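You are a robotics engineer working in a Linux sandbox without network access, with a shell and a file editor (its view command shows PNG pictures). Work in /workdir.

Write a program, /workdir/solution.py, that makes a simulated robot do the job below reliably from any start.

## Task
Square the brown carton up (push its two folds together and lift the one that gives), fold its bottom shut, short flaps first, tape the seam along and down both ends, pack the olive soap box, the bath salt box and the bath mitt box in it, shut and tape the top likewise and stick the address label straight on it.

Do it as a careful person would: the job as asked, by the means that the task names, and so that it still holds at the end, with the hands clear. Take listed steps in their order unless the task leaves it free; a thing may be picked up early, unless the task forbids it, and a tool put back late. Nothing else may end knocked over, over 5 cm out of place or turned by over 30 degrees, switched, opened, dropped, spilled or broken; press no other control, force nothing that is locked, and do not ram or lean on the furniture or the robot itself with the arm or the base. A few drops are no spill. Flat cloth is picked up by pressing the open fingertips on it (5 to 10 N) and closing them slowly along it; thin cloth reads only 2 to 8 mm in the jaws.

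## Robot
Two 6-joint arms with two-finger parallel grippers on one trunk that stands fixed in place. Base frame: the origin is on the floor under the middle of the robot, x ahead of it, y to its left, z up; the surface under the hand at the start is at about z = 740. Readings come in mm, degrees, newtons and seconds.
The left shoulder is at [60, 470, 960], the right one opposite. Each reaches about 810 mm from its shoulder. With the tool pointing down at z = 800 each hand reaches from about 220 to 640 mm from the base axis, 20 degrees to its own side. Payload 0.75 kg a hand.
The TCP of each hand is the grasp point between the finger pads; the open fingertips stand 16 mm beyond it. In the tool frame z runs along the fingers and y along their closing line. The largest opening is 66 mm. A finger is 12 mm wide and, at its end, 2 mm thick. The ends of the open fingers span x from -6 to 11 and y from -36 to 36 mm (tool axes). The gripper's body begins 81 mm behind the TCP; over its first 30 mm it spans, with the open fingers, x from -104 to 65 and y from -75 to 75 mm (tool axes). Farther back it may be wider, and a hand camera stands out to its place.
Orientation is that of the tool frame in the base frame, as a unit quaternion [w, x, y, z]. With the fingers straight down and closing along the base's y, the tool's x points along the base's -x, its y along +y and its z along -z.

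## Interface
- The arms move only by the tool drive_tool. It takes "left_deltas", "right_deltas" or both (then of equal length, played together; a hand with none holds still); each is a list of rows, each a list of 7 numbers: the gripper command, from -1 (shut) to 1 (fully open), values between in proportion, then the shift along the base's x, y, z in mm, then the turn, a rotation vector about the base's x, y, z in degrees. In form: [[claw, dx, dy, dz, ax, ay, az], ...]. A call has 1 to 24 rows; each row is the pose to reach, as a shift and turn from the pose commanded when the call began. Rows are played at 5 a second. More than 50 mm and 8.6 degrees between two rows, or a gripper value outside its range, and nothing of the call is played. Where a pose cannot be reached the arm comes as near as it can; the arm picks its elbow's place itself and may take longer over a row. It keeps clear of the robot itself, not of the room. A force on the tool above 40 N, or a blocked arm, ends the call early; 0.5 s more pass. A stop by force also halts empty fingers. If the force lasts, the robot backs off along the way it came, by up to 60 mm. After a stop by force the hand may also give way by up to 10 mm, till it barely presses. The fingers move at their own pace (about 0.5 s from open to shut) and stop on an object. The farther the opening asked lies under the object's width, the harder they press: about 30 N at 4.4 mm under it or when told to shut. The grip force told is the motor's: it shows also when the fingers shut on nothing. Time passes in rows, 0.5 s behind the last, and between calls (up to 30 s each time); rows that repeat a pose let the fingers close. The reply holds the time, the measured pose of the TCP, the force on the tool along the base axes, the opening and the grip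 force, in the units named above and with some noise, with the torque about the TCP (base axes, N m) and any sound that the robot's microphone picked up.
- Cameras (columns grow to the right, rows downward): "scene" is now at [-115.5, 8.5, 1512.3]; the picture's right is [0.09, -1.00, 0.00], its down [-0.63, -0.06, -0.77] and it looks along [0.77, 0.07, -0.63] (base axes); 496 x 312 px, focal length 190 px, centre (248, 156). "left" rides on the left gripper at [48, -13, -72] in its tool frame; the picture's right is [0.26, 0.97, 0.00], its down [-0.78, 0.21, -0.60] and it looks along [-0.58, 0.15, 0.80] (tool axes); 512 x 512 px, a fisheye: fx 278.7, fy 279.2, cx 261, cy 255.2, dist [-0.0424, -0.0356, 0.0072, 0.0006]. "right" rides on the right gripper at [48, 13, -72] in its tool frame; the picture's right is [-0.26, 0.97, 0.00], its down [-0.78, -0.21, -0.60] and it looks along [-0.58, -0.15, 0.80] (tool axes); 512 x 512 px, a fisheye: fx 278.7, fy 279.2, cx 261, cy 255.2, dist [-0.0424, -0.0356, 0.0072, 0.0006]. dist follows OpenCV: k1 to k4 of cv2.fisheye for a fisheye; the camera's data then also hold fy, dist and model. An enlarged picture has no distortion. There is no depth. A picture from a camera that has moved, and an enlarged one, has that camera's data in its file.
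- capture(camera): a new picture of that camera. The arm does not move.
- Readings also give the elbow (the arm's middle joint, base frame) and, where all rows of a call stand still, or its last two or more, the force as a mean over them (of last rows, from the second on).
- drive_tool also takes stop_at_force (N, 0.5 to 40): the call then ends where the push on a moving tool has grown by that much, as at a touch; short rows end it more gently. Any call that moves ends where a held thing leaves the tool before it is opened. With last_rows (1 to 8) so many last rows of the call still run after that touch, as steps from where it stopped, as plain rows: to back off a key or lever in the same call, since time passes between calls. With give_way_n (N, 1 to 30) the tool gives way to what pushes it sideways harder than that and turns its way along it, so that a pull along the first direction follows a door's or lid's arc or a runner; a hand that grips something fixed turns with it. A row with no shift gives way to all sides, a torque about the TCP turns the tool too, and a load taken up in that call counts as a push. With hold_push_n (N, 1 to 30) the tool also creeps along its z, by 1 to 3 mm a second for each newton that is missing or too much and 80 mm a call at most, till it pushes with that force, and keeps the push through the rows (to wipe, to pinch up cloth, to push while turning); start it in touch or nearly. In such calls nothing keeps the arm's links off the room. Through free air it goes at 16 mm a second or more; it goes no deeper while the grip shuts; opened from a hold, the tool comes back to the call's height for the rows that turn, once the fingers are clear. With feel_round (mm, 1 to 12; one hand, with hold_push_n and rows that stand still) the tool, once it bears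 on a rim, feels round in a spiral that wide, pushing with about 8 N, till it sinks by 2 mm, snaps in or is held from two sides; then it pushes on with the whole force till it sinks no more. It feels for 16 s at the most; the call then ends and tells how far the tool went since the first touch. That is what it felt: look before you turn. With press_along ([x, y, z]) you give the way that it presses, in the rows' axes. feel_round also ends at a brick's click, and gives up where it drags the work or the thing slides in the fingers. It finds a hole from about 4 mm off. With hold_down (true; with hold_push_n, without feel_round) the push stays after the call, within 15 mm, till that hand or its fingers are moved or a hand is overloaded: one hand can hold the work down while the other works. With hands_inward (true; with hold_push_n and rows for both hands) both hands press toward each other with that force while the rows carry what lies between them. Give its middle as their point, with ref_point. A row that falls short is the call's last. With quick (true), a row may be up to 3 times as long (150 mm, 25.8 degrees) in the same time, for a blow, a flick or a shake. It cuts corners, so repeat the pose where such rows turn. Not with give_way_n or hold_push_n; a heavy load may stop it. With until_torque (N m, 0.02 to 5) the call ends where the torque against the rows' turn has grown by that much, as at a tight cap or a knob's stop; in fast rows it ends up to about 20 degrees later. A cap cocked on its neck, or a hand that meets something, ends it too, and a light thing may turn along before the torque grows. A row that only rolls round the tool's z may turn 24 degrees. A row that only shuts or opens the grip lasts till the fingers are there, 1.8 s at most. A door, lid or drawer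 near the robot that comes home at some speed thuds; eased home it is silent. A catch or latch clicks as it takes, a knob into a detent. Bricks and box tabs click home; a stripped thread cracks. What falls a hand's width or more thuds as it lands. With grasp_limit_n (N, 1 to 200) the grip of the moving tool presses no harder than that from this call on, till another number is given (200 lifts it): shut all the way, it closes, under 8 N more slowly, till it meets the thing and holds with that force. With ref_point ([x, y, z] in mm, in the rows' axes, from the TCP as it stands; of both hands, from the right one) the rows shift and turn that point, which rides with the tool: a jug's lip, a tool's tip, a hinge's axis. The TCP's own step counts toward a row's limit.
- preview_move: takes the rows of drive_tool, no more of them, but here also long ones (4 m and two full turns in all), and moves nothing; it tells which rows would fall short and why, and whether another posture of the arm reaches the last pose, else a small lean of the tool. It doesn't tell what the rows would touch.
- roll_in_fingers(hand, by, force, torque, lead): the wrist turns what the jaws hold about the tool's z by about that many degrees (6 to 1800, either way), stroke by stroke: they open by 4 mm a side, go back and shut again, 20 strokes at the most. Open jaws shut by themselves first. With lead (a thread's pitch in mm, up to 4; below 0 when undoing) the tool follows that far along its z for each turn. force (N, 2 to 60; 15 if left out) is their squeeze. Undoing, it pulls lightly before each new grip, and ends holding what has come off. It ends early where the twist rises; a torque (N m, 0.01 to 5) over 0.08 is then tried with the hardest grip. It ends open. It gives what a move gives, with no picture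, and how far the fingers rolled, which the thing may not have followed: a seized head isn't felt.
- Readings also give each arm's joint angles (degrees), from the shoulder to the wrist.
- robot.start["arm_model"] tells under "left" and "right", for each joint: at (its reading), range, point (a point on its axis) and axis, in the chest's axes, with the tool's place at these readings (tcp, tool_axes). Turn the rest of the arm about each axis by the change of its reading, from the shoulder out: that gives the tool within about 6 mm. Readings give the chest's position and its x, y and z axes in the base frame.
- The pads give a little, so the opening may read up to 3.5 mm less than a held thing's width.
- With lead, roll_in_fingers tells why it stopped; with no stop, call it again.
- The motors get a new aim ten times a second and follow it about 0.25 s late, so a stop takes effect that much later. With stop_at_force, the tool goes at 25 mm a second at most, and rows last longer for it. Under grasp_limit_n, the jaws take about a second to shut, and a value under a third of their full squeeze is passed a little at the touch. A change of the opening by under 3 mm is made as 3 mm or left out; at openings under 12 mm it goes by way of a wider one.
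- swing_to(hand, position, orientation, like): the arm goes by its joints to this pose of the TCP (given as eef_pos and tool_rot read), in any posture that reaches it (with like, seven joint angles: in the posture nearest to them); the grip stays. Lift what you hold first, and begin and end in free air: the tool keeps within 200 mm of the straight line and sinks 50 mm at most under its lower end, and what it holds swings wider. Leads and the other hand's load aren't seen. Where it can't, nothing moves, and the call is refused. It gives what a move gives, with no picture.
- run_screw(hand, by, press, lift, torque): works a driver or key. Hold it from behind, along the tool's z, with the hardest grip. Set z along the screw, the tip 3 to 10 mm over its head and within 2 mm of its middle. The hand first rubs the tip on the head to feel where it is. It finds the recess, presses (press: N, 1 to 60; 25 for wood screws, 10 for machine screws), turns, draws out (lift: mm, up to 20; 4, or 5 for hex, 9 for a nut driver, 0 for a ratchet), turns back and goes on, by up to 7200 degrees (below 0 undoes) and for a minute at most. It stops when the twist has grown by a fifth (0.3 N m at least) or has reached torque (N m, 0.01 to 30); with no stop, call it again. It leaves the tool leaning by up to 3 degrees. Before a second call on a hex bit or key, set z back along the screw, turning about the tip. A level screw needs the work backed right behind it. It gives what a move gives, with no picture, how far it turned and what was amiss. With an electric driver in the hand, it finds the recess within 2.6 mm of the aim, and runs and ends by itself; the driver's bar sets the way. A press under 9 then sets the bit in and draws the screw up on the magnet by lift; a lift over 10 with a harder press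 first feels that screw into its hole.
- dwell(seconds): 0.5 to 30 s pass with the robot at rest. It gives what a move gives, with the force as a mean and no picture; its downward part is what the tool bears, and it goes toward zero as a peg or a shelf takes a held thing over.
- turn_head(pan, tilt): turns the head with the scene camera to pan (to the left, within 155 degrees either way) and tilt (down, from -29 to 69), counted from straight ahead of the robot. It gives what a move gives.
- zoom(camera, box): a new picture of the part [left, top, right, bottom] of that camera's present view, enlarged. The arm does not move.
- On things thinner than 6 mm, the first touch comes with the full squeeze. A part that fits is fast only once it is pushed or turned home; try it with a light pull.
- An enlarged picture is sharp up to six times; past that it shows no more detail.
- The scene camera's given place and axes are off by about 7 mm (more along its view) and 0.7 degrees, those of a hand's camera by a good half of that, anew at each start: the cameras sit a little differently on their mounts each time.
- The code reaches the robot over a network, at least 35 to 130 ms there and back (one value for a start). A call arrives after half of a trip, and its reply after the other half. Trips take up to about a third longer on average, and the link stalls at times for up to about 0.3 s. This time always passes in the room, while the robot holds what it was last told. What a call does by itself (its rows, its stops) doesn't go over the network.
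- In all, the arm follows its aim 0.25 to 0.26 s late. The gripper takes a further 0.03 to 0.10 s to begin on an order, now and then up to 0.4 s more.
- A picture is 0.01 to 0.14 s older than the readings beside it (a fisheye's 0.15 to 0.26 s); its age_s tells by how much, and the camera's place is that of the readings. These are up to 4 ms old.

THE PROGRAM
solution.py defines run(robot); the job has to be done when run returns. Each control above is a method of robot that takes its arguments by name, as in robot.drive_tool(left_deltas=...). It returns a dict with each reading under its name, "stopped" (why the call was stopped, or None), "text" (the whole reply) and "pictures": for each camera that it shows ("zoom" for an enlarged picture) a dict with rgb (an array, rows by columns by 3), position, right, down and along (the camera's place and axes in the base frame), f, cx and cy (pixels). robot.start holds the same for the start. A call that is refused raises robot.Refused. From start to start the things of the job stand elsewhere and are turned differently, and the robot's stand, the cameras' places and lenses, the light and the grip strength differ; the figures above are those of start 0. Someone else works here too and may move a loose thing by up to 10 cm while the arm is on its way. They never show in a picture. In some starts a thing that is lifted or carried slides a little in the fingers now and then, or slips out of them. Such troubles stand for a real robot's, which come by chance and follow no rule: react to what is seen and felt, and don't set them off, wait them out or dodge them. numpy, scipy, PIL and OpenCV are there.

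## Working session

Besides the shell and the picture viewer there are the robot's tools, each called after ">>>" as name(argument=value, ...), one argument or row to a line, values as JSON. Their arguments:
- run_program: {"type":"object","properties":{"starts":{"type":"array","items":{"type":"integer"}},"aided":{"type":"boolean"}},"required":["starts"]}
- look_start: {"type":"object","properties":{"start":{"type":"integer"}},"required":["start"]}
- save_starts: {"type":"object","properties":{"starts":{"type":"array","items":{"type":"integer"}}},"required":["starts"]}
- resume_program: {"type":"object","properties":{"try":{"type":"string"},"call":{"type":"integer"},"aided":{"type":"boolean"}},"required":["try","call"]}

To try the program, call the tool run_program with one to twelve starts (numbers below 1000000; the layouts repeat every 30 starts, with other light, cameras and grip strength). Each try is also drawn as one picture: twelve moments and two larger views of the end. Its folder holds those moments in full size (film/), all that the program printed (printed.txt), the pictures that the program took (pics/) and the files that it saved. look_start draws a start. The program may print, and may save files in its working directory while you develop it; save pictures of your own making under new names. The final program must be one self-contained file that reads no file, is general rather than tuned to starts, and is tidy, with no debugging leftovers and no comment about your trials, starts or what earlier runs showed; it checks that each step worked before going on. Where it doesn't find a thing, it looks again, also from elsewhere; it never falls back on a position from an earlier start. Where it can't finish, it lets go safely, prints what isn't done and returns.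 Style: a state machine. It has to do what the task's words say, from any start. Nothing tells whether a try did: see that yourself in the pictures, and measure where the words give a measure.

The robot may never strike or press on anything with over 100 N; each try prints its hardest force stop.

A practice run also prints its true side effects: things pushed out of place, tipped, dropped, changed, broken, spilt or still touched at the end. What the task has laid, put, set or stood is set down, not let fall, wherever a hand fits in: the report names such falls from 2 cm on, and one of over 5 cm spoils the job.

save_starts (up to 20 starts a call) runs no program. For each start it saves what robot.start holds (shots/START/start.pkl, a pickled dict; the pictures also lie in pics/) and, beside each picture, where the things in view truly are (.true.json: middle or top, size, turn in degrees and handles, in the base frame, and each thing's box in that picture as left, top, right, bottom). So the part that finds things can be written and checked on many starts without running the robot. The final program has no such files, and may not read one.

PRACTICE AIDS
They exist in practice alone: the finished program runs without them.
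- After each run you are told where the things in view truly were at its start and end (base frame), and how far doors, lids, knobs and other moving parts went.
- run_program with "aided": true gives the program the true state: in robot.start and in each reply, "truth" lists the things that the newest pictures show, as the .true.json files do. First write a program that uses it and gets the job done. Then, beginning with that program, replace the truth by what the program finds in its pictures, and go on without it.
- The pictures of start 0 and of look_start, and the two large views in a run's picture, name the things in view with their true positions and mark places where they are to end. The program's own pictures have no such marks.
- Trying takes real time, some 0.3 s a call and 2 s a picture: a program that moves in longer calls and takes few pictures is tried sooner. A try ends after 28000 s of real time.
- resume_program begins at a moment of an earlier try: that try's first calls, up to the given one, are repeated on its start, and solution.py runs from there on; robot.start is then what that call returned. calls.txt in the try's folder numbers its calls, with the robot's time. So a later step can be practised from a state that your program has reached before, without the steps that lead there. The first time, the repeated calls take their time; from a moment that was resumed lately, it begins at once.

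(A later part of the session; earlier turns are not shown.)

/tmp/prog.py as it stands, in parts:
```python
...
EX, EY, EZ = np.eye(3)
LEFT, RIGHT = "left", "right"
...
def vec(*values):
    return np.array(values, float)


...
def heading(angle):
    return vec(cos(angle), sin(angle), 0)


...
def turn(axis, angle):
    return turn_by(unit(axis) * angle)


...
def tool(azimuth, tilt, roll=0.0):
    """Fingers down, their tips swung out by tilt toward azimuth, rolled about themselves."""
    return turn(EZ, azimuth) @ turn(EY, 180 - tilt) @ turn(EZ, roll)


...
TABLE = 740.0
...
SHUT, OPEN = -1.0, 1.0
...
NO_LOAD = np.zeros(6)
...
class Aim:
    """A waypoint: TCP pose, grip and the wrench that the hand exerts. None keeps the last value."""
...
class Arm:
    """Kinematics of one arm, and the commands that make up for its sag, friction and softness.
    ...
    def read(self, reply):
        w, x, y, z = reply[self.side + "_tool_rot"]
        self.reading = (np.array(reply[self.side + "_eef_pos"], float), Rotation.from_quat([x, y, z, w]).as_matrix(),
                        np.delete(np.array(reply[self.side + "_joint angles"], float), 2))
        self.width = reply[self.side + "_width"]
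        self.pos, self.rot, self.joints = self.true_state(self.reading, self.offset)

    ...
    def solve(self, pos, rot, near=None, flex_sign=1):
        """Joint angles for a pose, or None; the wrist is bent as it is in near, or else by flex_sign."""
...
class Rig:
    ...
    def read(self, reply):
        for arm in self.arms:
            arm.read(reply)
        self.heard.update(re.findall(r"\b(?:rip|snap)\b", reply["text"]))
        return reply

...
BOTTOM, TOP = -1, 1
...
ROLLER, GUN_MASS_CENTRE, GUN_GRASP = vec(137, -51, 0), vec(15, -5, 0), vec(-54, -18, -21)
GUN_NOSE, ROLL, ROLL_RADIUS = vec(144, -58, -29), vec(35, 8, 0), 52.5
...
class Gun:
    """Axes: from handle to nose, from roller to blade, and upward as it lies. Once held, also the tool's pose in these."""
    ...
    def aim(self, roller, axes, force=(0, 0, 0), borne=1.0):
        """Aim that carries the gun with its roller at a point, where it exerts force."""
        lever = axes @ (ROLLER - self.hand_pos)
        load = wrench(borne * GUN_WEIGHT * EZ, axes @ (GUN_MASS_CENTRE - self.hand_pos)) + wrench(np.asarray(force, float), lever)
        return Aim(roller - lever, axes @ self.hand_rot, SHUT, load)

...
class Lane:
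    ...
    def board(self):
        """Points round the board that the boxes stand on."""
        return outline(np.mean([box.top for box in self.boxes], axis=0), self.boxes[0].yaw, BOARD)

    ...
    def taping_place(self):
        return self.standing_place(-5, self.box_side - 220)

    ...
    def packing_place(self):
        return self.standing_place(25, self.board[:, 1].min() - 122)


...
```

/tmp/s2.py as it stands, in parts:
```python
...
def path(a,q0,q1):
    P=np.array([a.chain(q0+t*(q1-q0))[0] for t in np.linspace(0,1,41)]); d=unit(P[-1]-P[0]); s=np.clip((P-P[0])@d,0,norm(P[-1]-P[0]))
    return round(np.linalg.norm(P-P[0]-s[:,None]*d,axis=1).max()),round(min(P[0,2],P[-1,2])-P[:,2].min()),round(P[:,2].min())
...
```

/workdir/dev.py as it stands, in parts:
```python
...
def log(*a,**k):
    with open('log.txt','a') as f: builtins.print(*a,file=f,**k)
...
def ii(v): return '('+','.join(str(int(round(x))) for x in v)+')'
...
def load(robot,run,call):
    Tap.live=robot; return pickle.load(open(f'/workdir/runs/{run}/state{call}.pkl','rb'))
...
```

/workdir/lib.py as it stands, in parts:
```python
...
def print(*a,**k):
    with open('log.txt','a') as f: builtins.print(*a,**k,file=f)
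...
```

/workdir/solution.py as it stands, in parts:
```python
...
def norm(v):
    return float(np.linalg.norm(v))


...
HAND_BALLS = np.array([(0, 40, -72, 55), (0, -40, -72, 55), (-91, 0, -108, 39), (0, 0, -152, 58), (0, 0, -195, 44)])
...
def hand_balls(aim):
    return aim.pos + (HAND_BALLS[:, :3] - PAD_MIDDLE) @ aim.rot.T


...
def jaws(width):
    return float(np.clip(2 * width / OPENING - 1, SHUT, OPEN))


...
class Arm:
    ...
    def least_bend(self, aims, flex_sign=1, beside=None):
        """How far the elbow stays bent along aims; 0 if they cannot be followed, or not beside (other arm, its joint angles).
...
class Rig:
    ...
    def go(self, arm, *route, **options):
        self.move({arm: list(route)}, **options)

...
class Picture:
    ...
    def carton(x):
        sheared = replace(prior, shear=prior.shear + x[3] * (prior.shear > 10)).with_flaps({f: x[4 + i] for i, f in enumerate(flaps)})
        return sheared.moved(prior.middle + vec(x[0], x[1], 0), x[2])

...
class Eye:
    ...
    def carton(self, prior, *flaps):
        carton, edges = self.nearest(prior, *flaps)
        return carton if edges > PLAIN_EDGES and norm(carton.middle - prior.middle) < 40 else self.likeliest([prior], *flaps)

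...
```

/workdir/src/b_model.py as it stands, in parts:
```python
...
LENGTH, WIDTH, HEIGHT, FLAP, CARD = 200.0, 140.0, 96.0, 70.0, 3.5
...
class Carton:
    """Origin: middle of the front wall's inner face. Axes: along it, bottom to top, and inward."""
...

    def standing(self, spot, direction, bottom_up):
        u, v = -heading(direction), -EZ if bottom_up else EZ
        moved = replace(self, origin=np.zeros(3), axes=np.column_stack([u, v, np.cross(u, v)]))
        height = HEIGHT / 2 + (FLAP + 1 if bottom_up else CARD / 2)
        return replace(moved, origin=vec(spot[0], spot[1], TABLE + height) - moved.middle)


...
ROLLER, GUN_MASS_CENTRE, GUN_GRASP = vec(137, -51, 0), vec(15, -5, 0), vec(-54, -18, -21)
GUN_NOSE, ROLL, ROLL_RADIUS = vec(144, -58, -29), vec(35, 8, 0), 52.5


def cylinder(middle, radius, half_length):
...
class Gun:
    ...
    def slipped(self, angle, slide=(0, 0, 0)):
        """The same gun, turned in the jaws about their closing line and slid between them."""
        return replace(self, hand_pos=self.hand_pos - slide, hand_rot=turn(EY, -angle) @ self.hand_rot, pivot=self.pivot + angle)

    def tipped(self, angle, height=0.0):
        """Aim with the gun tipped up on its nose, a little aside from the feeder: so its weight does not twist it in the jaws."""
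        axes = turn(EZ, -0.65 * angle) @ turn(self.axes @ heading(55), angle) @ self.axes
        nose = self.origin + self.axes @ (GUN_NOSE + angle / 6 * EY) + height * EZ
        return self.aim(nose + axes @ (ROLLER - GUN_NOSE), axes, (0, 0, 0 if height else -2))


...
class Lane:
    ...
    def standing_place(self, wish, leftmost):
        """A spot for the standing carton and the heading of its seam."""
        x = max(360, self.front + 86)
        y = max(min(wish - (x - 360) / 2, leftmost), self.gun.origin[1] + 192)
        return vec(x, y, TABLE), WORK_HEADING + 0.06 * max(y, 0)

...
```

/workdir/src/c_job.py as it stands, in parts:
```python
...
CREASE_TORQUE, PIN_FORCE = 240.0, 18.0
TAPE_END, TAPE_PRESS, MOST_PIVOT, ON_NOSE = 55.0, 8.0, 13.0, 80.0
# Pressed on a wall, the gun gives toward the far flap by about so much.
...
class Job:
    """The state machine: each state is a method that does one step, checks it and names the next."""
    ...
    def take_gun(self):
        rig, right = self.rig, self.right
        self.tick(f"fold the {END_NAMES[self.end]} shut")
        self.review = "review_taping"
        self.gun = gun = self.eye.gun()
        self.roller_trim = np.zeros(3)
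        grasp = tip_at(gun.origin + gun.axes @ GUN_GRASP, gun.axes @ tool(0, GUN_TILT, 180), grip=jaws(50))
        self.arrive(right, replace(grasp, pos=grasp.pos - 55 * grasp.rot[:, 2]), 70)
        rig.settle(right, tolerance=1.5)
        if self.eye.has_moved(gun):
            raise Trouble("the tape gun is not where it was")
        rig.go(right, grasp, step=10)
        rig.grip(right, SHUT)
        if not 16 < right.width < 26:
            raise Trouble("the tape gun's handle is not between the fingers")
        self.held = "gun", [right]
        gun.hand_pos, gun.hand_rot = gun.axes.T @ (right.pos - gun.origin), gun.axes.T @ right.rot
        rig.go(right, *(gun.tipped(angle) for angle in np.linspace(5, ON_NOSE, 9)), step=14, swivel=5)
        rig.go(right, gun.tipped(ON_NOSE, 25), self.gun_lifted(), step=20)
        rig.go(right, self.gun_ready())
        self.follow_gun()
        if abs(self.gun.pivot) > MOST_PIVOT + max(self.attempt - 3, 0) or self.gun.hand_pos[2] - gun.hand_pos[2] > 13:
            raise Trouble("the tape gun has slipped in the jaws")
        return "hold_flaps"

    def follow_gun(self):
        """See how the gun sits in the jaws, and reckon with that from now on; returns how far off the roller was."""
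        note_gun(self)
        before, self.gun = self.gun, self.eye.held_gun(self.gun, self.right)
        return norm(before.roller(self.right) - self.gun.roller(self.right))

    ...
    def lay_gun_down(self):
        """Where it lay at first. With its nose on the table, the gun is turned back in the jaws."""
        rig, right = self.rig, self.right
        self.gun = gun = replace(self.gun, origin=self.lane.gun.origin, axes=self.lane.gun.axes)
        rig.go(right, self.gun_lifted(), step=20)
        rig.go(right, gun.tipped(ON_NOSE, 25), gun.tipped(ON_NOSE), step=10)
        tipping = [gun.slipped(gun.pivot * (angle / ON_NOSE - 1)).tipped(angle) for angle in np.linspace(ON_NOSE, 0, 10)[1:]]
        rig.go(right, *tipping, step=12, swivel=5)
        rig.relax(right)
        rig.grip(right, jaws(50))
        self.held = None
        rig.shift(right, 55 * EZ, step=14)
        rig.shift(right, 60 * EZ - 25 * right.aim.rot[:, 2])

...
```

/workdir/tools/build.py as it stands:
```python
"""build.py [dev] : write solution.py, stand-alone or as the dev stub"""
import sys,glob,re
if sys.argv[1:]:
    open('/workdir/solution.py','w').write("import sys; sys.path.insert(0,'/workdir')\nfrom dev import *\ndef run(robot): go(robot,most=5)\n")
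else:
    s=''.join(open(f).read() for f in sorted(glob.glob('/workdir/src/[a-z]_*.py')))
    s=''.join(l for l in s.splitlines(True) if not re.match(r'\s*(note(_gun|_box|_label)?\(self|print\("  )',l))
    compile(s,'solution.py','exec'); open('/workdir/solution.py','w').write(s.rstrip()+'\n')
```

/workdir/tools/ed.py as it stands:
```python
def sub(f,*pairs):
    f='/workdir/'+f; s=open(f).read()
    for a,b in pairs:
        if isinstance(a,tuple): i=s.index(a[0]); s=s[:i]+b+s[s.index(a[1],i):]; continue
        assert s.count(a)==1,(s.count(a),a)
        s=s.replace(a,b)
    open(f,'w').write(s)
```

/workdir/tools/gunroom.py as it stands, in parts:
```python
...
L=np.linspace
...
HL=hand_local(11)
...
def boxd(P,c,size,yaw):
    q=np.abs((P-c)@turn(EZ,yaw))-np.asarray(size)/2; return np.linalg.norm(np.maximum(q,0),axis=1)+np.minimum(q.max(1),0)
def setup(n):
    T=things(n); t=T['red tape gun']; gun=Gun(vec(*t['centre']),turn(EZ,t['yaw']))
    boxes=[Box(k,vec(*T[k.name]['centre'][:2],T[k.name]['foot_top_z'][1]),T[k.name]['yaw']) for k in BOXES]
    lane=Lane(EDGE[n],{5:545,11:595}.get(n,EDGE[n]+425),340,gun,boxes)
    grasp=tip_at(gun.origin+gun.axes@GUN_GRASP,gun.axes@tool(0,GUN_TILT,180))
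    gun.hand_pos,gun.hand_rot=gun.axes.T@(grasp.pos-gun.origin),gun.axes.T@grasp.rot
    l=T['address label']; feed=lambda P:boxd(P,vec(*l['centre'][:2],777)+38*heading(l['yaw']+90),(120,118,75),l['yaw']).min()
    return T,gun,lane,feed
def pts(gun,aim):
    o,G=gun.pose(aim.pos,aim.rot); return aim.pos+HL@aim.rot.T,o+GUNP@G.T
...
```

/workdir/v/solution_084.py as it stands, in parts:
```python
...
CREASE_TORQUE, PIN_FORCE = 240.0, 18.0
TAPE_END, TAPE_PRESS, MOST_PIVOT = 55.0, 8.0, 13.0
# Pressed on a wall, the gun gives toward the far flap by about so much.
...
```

```bash
cd /workdir; cat > /tmp/prof.py <<'E'
import sys; sys.path.insert(0,'/workdir/tools')
from gunroom import *
def mk(xs,ys):
    def tipped(self,angle,height=0.0):
        axes = turn(EZ, -np.interp(angle,xs,ys)) @ turn(self.axes @ heading(55), angle) @ self.axes
        nose = self.origin + self.axes @ (GUN_NOSE + angle / 6 * EY) + height * EZ
        return self.aim(nose + axes @ (ROLLER - GUN_NOSE), axes, (0, 0, 0 if height else -2))
    return tipped
arm=Arm(RIGHT); arm.aim=Aim(vec(300,-300,1000),tool(0,0),OPEN,NO_LOAD)
S=[setup(n) for n in range(30)]
T,gun,lane,feed=S[18]; spot,d=lane.taping_place()
for a in range(0,81,8):
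    H,G=pts(gun,gun.tipped(a)); dd=boxd(H,vec(*spot[:2],TABLE+85.5),(207,147,171),d); print(a,'tcp',ii(gun.tipped(a).pos),'near',round(dd.min()),ii(H[dd.argmin()]),ii(HL[dd.argmin()]))
for xs,ys in (((0,80),(0,52)),((20,80),(0,52)),((30,80),(0,52)),((40,80),(0,52)),((0,25,80),(0,-4,52)),((0,30,80),(0,-6,52))):
    Gun.tipped=mk(xs,ys); C=[];F=[];B=[];TB=[];Q=[]
    for T,gun,lane,feed in S:
        c=[]
        for (spot,d),h in ((lane.taping_place(),171),(lane.packing_place(),104)):
            c.append(min(boxd(pts(gun,gun.tipped(a))[0],vec(*spot[:2],TABLE+h/2),(207,147,h),d).min() for a in range(0,81,4)))
        C.append(min(c)); F.append(min(min(feed(P) for P in pts(gun,gun.tipped(a))) for a in range(0,81,4)))
        aims=[gun.tipped(a) for a in L(0,80,11)]; q=[arm.solve(a.pos,a.rot) for a in aims]
        B.append(min(x[2] if x is not None else 0 for x in q)); Q.append(min(abs(x[4]) if x is not None else 0 for x in q))
    print(xs,ys,'\n carton',ii(C),'\n feed',ii(F),'\n bend',ii(B),'\n flex',ii(Q))
E
python3 /tmp/prof.py
```

```text
0 tcp (401,-213,762) near 35 (387,-146,846) (28,-66,-81)
8 tcp (410,-196,788) near 17 (411,-137,879) (28,-66,-81)
16 tcp (422,-184,814) near 7 (412,-127,901) (0,-66,-81)
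24 tcp (437,-176,838) near 15 (410,-128,924) (-28,-55,-81)
32 tcp (453,-172,860) near 39 (442,-146,916) (-19,-34,-49)
40 tcp (470,-174,880) near 62 (403,-142,969) (-80,-22,-81)
48 tcp (485,-180,897) near 84 (475,-177,879) (-6,13,16)
56 tcp (499,-190,911) near 98 (488,-184,894) (-6,13,16)
64 tcp (510,-203,922) near 113 (499,-194,906) (-6,13,16)
72 tcp (517,-219,929) near 128 (507,-207,915) (-6,13,16)
80 tcp (521,-236,933) near 142 (511,-222,920) (-6,13,16)
(0, 80) (0, 52) 
 carton (23,22,85,136,5,61,122,0,87,79,21,80,81,40,65,84,119,22,3,37,74,11,19,57,15,140,16,16,46,33) 
 feed (57,56,35,10,56,46,15,69,1,10,23,32,60,71,49,79,49,56,57,28,71,45,22,53,78,32,75,58,55,51) 
 bend (96,77,96,112,82,104,110,81,100,114,97,104,106,98,100,110,111,89,93,94,97,90,92,103,72,80,77,63,94,96) 
 flex (26,19,18,15,23,18,13,28,17,19,28,12,20,20,14,21,19,22,24,19,17,31,19,18,23,9,19,20,16,16)
(20, 80) (0, 52) 
 carton (57,50,114,167,36,99,158,24,117,110,56,119,112,77,99,117,149,52,35,70,105,44,58,95,49,164,43,48,83,63) 
 feed (55,56,31,10,56,46,15,69,1,10,23,32,51,71,49,74,49,56,53,28,70,45,22,53,78,32,75,54,55,51) 
 bend (97,76,96,111,82,104,109,82,99,114,99,103,106,98,99,110,111,88,93,94,96,92,91,102,71,0,76,63,93,95) 
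 flex (23,19,14,11,22,13,8,27,12,15,25,8,16,15,9,16,14,20,22,16,12,28,16,13,23,0,19,20,13,12)
(30, 80) (0, 52) 
 carton (62,50,114,167,36,101,158,24,117,110,56,119,112,77,107,117,149,52,35,70,105,44,58,96,49,164,43,48,83,76) 
 feed (55,56,28,10,56,46,15,69,1,10,23,32,51,71,49,73,49,56,53,28,70,45,22,53,78,32,75,54,55,51) 
 bend (97,75,95,0,81,103,0,82,98,113,99,0,106,97,0,109,110,88,92,93,95,93,91,101,71,0,75,61,92,0) 
 flex (23,19,14,0,22,13,0,27,12,15,25,0,16,15,0,16,14,20,22,16,12,28,16,13,23,0,19,20,13,0)
(40, 80) (0, 52) 
 carton (62,50,114,167,36,101,158,24,117,110,56,119,112,77,107,117,149,52,35,70,105,44,58,96,49,164,43,48,83,76) 
 feed (55,56,28,10,56,46,15,69,1,10,23,32,51,71,49,73,49,56,53,28,70,45,22,53,78,32,75,54,55,51) 
 bend (96,73,0,0,80,0,0,81,0,0,98,0,0,0,0,0,0,87,91,0,0,92,0,0,69,0,73,59,0,0) 
 flex (23,19,0,0,22,0,0,27,0,0,25,0,0,0,0,0,0,20,22,0,0,28,0,0,23,0,19,20,0,0)
(0, 25, 80) (0, -4, 52) 
 carton (62,50,114,167,36,101,158,24,117,110,56,120,112,77,109,117,149,52,35,70,105,44,61,97,49,164,43,48,83,74) 
 feed (46,56,25,10,54,43,15,68,1,10,23,32,46,71,49,68,49,56,49,28,63,45,22,53,74,32,73,46,55,51) 
 bend (97,76,0,0,81,103,0,82,0,114,99,0,106,97,0,110,110,88,92,93,0,93,91,0,71,0,75,62,0,0) 
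 flex (22,19,0,0,21,12,0,25,0,14,23,0,14,14,0,15,13,19,20,15,0,27,15,0,23,0,19,20,0,0)
(0, 30, 80) (0, -6, 52) 
 carton (62,50,114,167,36,101,158,24,117,110,56,120,112,77,111,117,149,52,35,70,105,44,61,97,49,164,43,48,83,83) 
 feed (41,56,23,10,54,41,15,67,1,10,23,32,44,71,49,66,49,53,46,28,61,45,22,53,71,32,72,44,55,51) 
 bend (97,0,0,0,81,0,0,82,0,0,98,0,0,0,0,0,0,87,92,0,0,93,0,0,70,0,0,60,0,0) 
 flex (21,0,0,0,20,0,0,25,0,0,23,0,0,0,0,0,0,19,20,0,0,26,0,0,22,0,0,20,0,0)
```

```bash
cd /workdir; cat > /tmp/drift.py <<'E'
import sys,glob,re; sys.path.insert(0,'/workdir/tools')
from gunroom import *
rows=[]
for d in sorted(glob.glob('/workdir/runs/09[3568]_start*')):
    try: log=open(d+'/log.txt').read()
    except: continue
    out=''
    for st,c in re.findall(r'== (take_gun|return_gun) @(\d+)',log):
        try: job=pickle.load(open(f'{d}/state{c}.pkl','rb'))
        except Exception as e: continue
        spot,h=job.lane.taping_place() if job.end==BOTTOM else job.lane.packing_place()
        top,run,across=job.seam; corner=top-103.5*run-73.5*across
        r=heading(h); nom=spot-103.5*r-73.5*np.cross(r,EZ); rows.append((st=='take_gun',job.end,*(corner-nom)[:2]))
R=np.array(rows)
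for t in (1,0):
  for e in (-1,1):
    s=R[(R[:,0]==t)&(R[:,1]==e)]; print('take' if t else 'return',e,len(s),'dx',np.percentile(s[:,2],(0,10,50,90,100)),'dy',np.percentile(s[:,3],(0,10,50,90,100)))
for n in (0,1,4,7,10,17,18,21,22,24,26,27):
    T,gun,lane,feed=setup(n); print(n,'y',round(lane.taping_place()[0][1]),'leftmost',round(lane.box_side-220),'pack y',round(lane.packing_place()[0][1]),'leftmost',round(lane.board[:,1].min()-122),'rail',ii((gun.origin+gun.axes@vec(-79,48,0))[:2]))
E
python3 /tmp/drift.py
```

```text
take -1 43 dx [-12.7  -7.8  -2.5   6.9  33.5] dy [-1.8 -0.8  3.2  5.5  9.2]
take 1 44 dx [-5.7 -0.9  2.1  7.2 28.5] dy [-11.3  -6.1  -2.5  -0.6   2. ]
return -1 38 dx [-13.5  -7.7  -0.9   8.7  32. ] dy [-6.1 -1.6  1.4  5.5  8.4]
return 1 40 dx [-5.7 -0.4  2.7  9.7 31.7] dy [-12.2  -8.3  -2.9  -1.    1.2]
0 y 31 leftmost 220 pack y 31 leftmost 284 rail (344,-114)
1 y -28 leftmost 97 pack y 2 leftmost 171 rail (453,-193)
4 y 19 leftmost 161 pack y 25 leftmost 230 rail (402,-129)
7 y 20 leftmost 177 pack y 25 leftmost 225 rail (422,-119)
10 y 29 leftmost 252 pack y 29 leftmost 301 rail (348,-112)
17 y -15 leftmost 68 pack y 15 leftmost 135 rail (421,-181)
18 y -5 leftmost 42 pack y 25 leftmost 124 rail (387,-146)
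21 y 43 leftmost 249 pack y 43 leftmost 294 rail (372,-96)
22 y 2 leftmost 130 pack y 25 leftmost 211 rail (360,-153)
24 y 51 leftmost 161 pack y 51 leftmost 226 rail (410,-103)
26 y -22 leftmost 51 pack y 8 leftmost 116 rail (448,-180)
27 y 51 leftmost 158 pack y 51 leftmost 233 rail (426,-107)
```

```bash
cd /workdir; cp -r src v/src_101; python3 - <<'E'
import sys; sys.path.insert(0,'tools')
from ed import sub
sub('src/b_model.py',
("""    def standing(self, spot, direction, bottom_up):""",
'''    def gap(self, aim):
        """How near the hand comes to the standing carton, its flaps taken as shut."""
        balls = hand_balls(aim) - self.middle
        beyond = np.column_stack([np.abs(balls @ self.axes[:, ::2]), balls[:, 2]]) - vec(LENGTH, WIDTH, HEIGHT) / 2 - CARD
        return np.min(np.linalg.norm(np.maximum(beyond, 0), axis=1) - HAND_BALLS[:, 3])

    def standing(self, spot, direction, bottom_up):'''),
("""GUN_NOSE, ROLL, ROLL_RADIUS = vec(144, -58, -29), vec(35, 8, 0), 52.5
""","""GUN_NOSE, ROLL, ROLL_RADIUS = vec(144, -58, -29), vec(35, 8, 0), 52.5
ON_NOSE, SWUNG_ASIDE = 80.0, 52.0
"""),
('''    def tipped(self, angle, height=0.0):
        """Aim with the gun tipped up on its nose, a little aside from the feeder: so its weight does not twist it in the jaws."""
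        axes = turn(EZ, -0.65 * angle) @ turn(self.axes @ heading(55), angle) @ self.axes
''','''    def tipped(self, angle, height=0.0, delay=0.0):
        """Aim with the gun tipped up on its nose, so that its weight does not twist it in the jaws.

        Tipped farther than delay, it also swings aside from the feeder.
        """
        axes = turn(EZ, -np.interp(angle, (delay, ON_NOSE), (0, SWUNG_ASIDE))) @ turn(self.axes @ heading(55), angle) @ self.axes
'''),
("leftmost), self.gun.origin[1] + 192)","leftmost), (self.gun.origin + self.gun.axes @ GUN_GRASP)[1] + 218)"))
sub('src/c_job.py',
("TAPE_END, TAPE_PRESS, MOST_PIVOT, ON_NOSE = 55.0, 8.0, 13.0, 80.0","TAPE_END, TAPE_PRESS, MOST_PIVOT = 55.0, 8.0, 13.0"),
("rig.go(right, *(gun.tipped(angle) for angle in np.linspace(5, ON_NOSE, 9)), step=14, swivel=5)","rig.go(right, *self.tipping()[1:], step=14, swivel=5)"),
('''    def follow_gun(self):''','''    def tipping(self):
        """Aims from the lying gun to the one on its nose. Beside the carton, the hand rises before it swings aside."""
        gun = self.gun
        routes = ([gun.slipped(gun.pivot * (angle / ON_NOSE - 1)).tipped(angle, delay=delay) for angle in np.linspace(0, ON_NOSE, 13)]
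                  for delay in (0, 7, 14, 20))
        return max(routes, key=lambda route: (self.right.least_bend(route) > 0, min(*map(self.carton.gap, route), 25)))

    def follow_gun(self):'''),
("""        tipping = [gun.slipped(gun.pivot * (angle / ON_NOSE - 1)).tipped(angle) for angle in np.linspace(ON_NOSE, 0, 10)[1:]]
        rig.go(right, *tipping, step=12, swivel=5)
""","""        rig.go(right, *self.tipping()[-2::-1], step=12, swivel=5)
"""))
E
cat > /tmp/prof2.py <<'E'
import sys; sys.path.insert(0,'/workdir/tools')
from gunroom import *
import types
arm=Arm(RIGHT); arm.aim=Aim(vec(300,-300,1000),tool(0,0),OPEN,NO_LOAD)
S=[setup(n) for n in range(30)]
for piv,slide in ((0,(0,0,0)),(12,(0,0,0)),(-8,(0,0,0)),(5,(12,0,0)),(5,(-12,0,0)),(5,(0,0,-12))):
  print('pivot',piv,'slide',slide)
  for up,h in ((True,171),(False,104)):
    C=[];F=[];D=[];Q=[];G=[]
    for T,gun,lane,feed in S:
        spot,d=lane.taping_place() if up else lane.packing_place()
        g=gun.slipped(piv,slide); j=types.SimpleNamespace(gun=g,right=arm,carton=Carton(np.zeros(3),np.eye(3),90).standing(spot,d,up))
        r=Job.tipping(j); gs=[g.slipped(g.pivot*(a/80-1)) for a in L(0,80,13)]
        D.append(next(dl for dl in (0,7,14,20) if norm(gs[3].tipped(20,delay=dl).pos-r[3].pos)<.01))
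        P=[pts(x,a) for x,a in zip(gs,r)]; cart=lambda p:boxd(p,vec(*spot[:2],TABLE+h/2),(207,147,h),d).min()
        C.append(min(cart(p[0]) for p in P)); G.append(min(cart(p[1]) for p in P)); F.append(min(feed(x) for p in P for x in p))
        q=[arm.solve(a.pos,a.rot) for a in r]; Q.append(min(abs(x[4]) if x is not None else 0 for x in q))
    if piv==0: print(' delay',ii(D),'\n carton',ii(C),'\n gun',ii(G),'\n feed',ii(F),'\n flex',ii(Q))
    else: print('  least carton',round(min(C)),'gun',round(min(G)),'feed',sorted(np.round(F))[:5],'flex',sorted(np.round(Q))[:3])
E
python3 /tmp/prof2.py; python3 tools/build.py dev; time OFF=1 tools/dryall.sh; cp v/solution_101.py solution.py
```

```text
pivot 0 slide (0, 0, 0)
 delay (20,14,0,0,20,7,0,14,0,0,20,0,0,14,0,0,0,14,20,14,0,20,20,7,20,0,14,20,14,20) 
 carton (65,50,85,137,42,73,121,36,87,79,66,81,81,66,65,86,119,52,44,66,74,55,58,69,51,141,43,46,73,64) 
 gun (35,59,102,153,63,64,125,48,104,96,40,82,98,61,55,102,136,61,61,77,91,56,40,63,62,153,53,66,70,33) 
 feed (55,56,35,10,56,46,15,69,1,10,23,32,60,71,49,79,49,56,54,28,71,45,22,53,78,32,75,54,55,51) 
 flex (23,19,17,15,21,14,13,27,16,19,25,12,20,15,13,21,18,20,22,16,16,28,16,13,23,9,19,20,12,11)
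 delay (7,0,0,0,14,0,0,7,0,0,7,0,0,0,0,0,0,0,7,0,0,7,0,0,14,0,0,14,0,0) 
 carton (52,68,128,180,42,110,170,37,160,161,54,150,128,93,112,133,161,71,64,90,123,55,63,106,51,185,62,46,100,76) 
 gun (35,81,144,192,71,87,153,53,176,177,40,128,143,82,81,141,177,84,76,100,134,56,52,85,62,199,75,72,90,48) 
 feed (56,56,35,10,56,46,15,69,1,10,23,32,60,71,49,79,49,56,55,28,71,45,22,53,78,32,75,54,55,51) 
 flex (23,19,17,15,21,18,13,27,16,19,25,12,20,19,13,21,18,22,22,19,16,28,19,17,23,9,19,20,16,15)
pivot 12 slide (0, 0, 0)
  least carton 36 gun 33 feed [np.float64(1.0), np.float64(10.0), np.float64(10.0), np.float64(15.0), np.float64(22.0)] flex [np.float64(9.0), np.float64(11.0), np.float64(12.0)]
  least carton 37 gun 35 feed [np.float64(1.0), np.float64(10.0), np.float64(10.0), np.float64(15.0), np.float64(22.0)] flex [np.float64(9.0), np.float64(12.0), np.float64(13.0)]
pivot -8 slide (0, 0, 0)
  least carton 36 gun 33 feed [np.float64(1.0), np.float64(10.0), np.float64(10.0), np.float64(15.0), np.float64(22.0)] flex [np.float64(9.0), np.float64(12.0), np.float64(12.0)]
  least carton 37 gun 35 feed [np.float64(1.0), np.float64(10.0), np.float64(10.0), np.float64(15.0), np.float64(22.0)] flex [np.float64(9.0), np.float64(12.0), np.float64(13.0)]
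pivot 5 slide (12, 0, 0)
  least carton 37 gun 33 feed [np.float64(1.0), np.float64(10.0), np.float64(10.0), np.float64(15.0), np.float64(23.0)] flex [np.float64(10.0), np.float64(11.0), np.float64(12.0)]
  least carton 37 gun 32 feed [np.float64(1.0), np.float64(10.0), np.float64(10.0), np.float64(15.0), np.float64(23.0)] flex [np.float64(10.0), np.float64(12.0), np.float64(13.0)]
pivot 5 slide (-12, 0, 0)
  least carton 30 gun 33 feed [np.float64(1.0), np.float64(10.0), np.float64(10.0), np.float64(15.0), np.float64(20.0)] flex [np.float64(8.0), np.float64(11.0), np.float64(12.0)]
  least carton 37 gun 35 feed [np.float64(1.0), np.float64(10.0), np.float64(10.0), np.float64(15.0), np.float64(20.0)] flex [np.float64(8.0), np.float64(12.0), np.float64(13.0)]
pivot 5 slide (0, 0, -12)
  least carton 36 gun 33 feed [np.float64(1.0), np.float64(10.0), np.float64(10.0), np.float64(15.0), np.float64(23.0)] flex [np.float64(9.0), np.float64(13.0), np.float64(13.0)]
  least carton 37 gun 32 feed [np.float64(1.0), np.float64(10.0), np.float64(10.0), np.float64(15.0), np.float64(23.0)] flex [np.float64(9.0), np.float64(13.0), np.float64(14.0)]
0 
1   hand_over r>long7;
2 
3 
4 
5   slide_flat C>leaf-26;  slide_flat C>leaf-26;  raise_flap C>leaf-26;  raise_flap C>leaf-26;  open_carton C>leaf-26;  make_room C>leaf-25;  make_room C>leaf-25;  square C>leaf-25;  turn_over Sl>leaf3;  tape_first_end G>leaf2;
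6   take_gun gap1;  take_gun gap1;
7 
8   take_gun G>feed1;  return_gun G>feed1;  take_gun G>feed1;  return_gun G>feed1;
9 
10   raise_flap r>table6;
11   open_carton r>gun5;
12   turn_over l>mitt4;
13 
14 
15 
16 
17   hand_over r>long7;
18 
19 
20 
21   fold_short_flaps r>long6;  fold_near_flap Srh>C(20@14)0;  tape_last_end r53;
22   raise_flap r>table6;
23 
24   fold_short_flaps r>long5;  fold_near_flap Srh>C(19@13)0;  tape_last_end r55;  fold_short_flaps r>long3;
25 
26   hand_over r>long5;
27   fold_short_flaps r>long5;  fold_near_flap Srh>C(19@13)0;  fold_short_flaps r>long3;
28 
29 
real	2m16.997s
user	4m22.264s
sys	0m1.462s
```

```bash
cd /workdir; python3 tools/build.py dev; cat solution.py; python3 - <<'E'
import random,glob
used={int(d.split('start')[1]) for d in glob.glob('/workdir/runs/*start*')}
r=random.Random(103); o=[]
for l in (7,4,21,24,27,22,10,0):
    while (s:=r.randrange(1000,33000)*30+l) in used: pass
    o.append(s)
print(o)
E
```

```text
import sys; sys.path.insert(0,'/workdir')
from dev import *
def run(robot): go(robot,most=5)
[732187, 478534, 948381, 736674, 714687, 752422, 834370, 241230]
```

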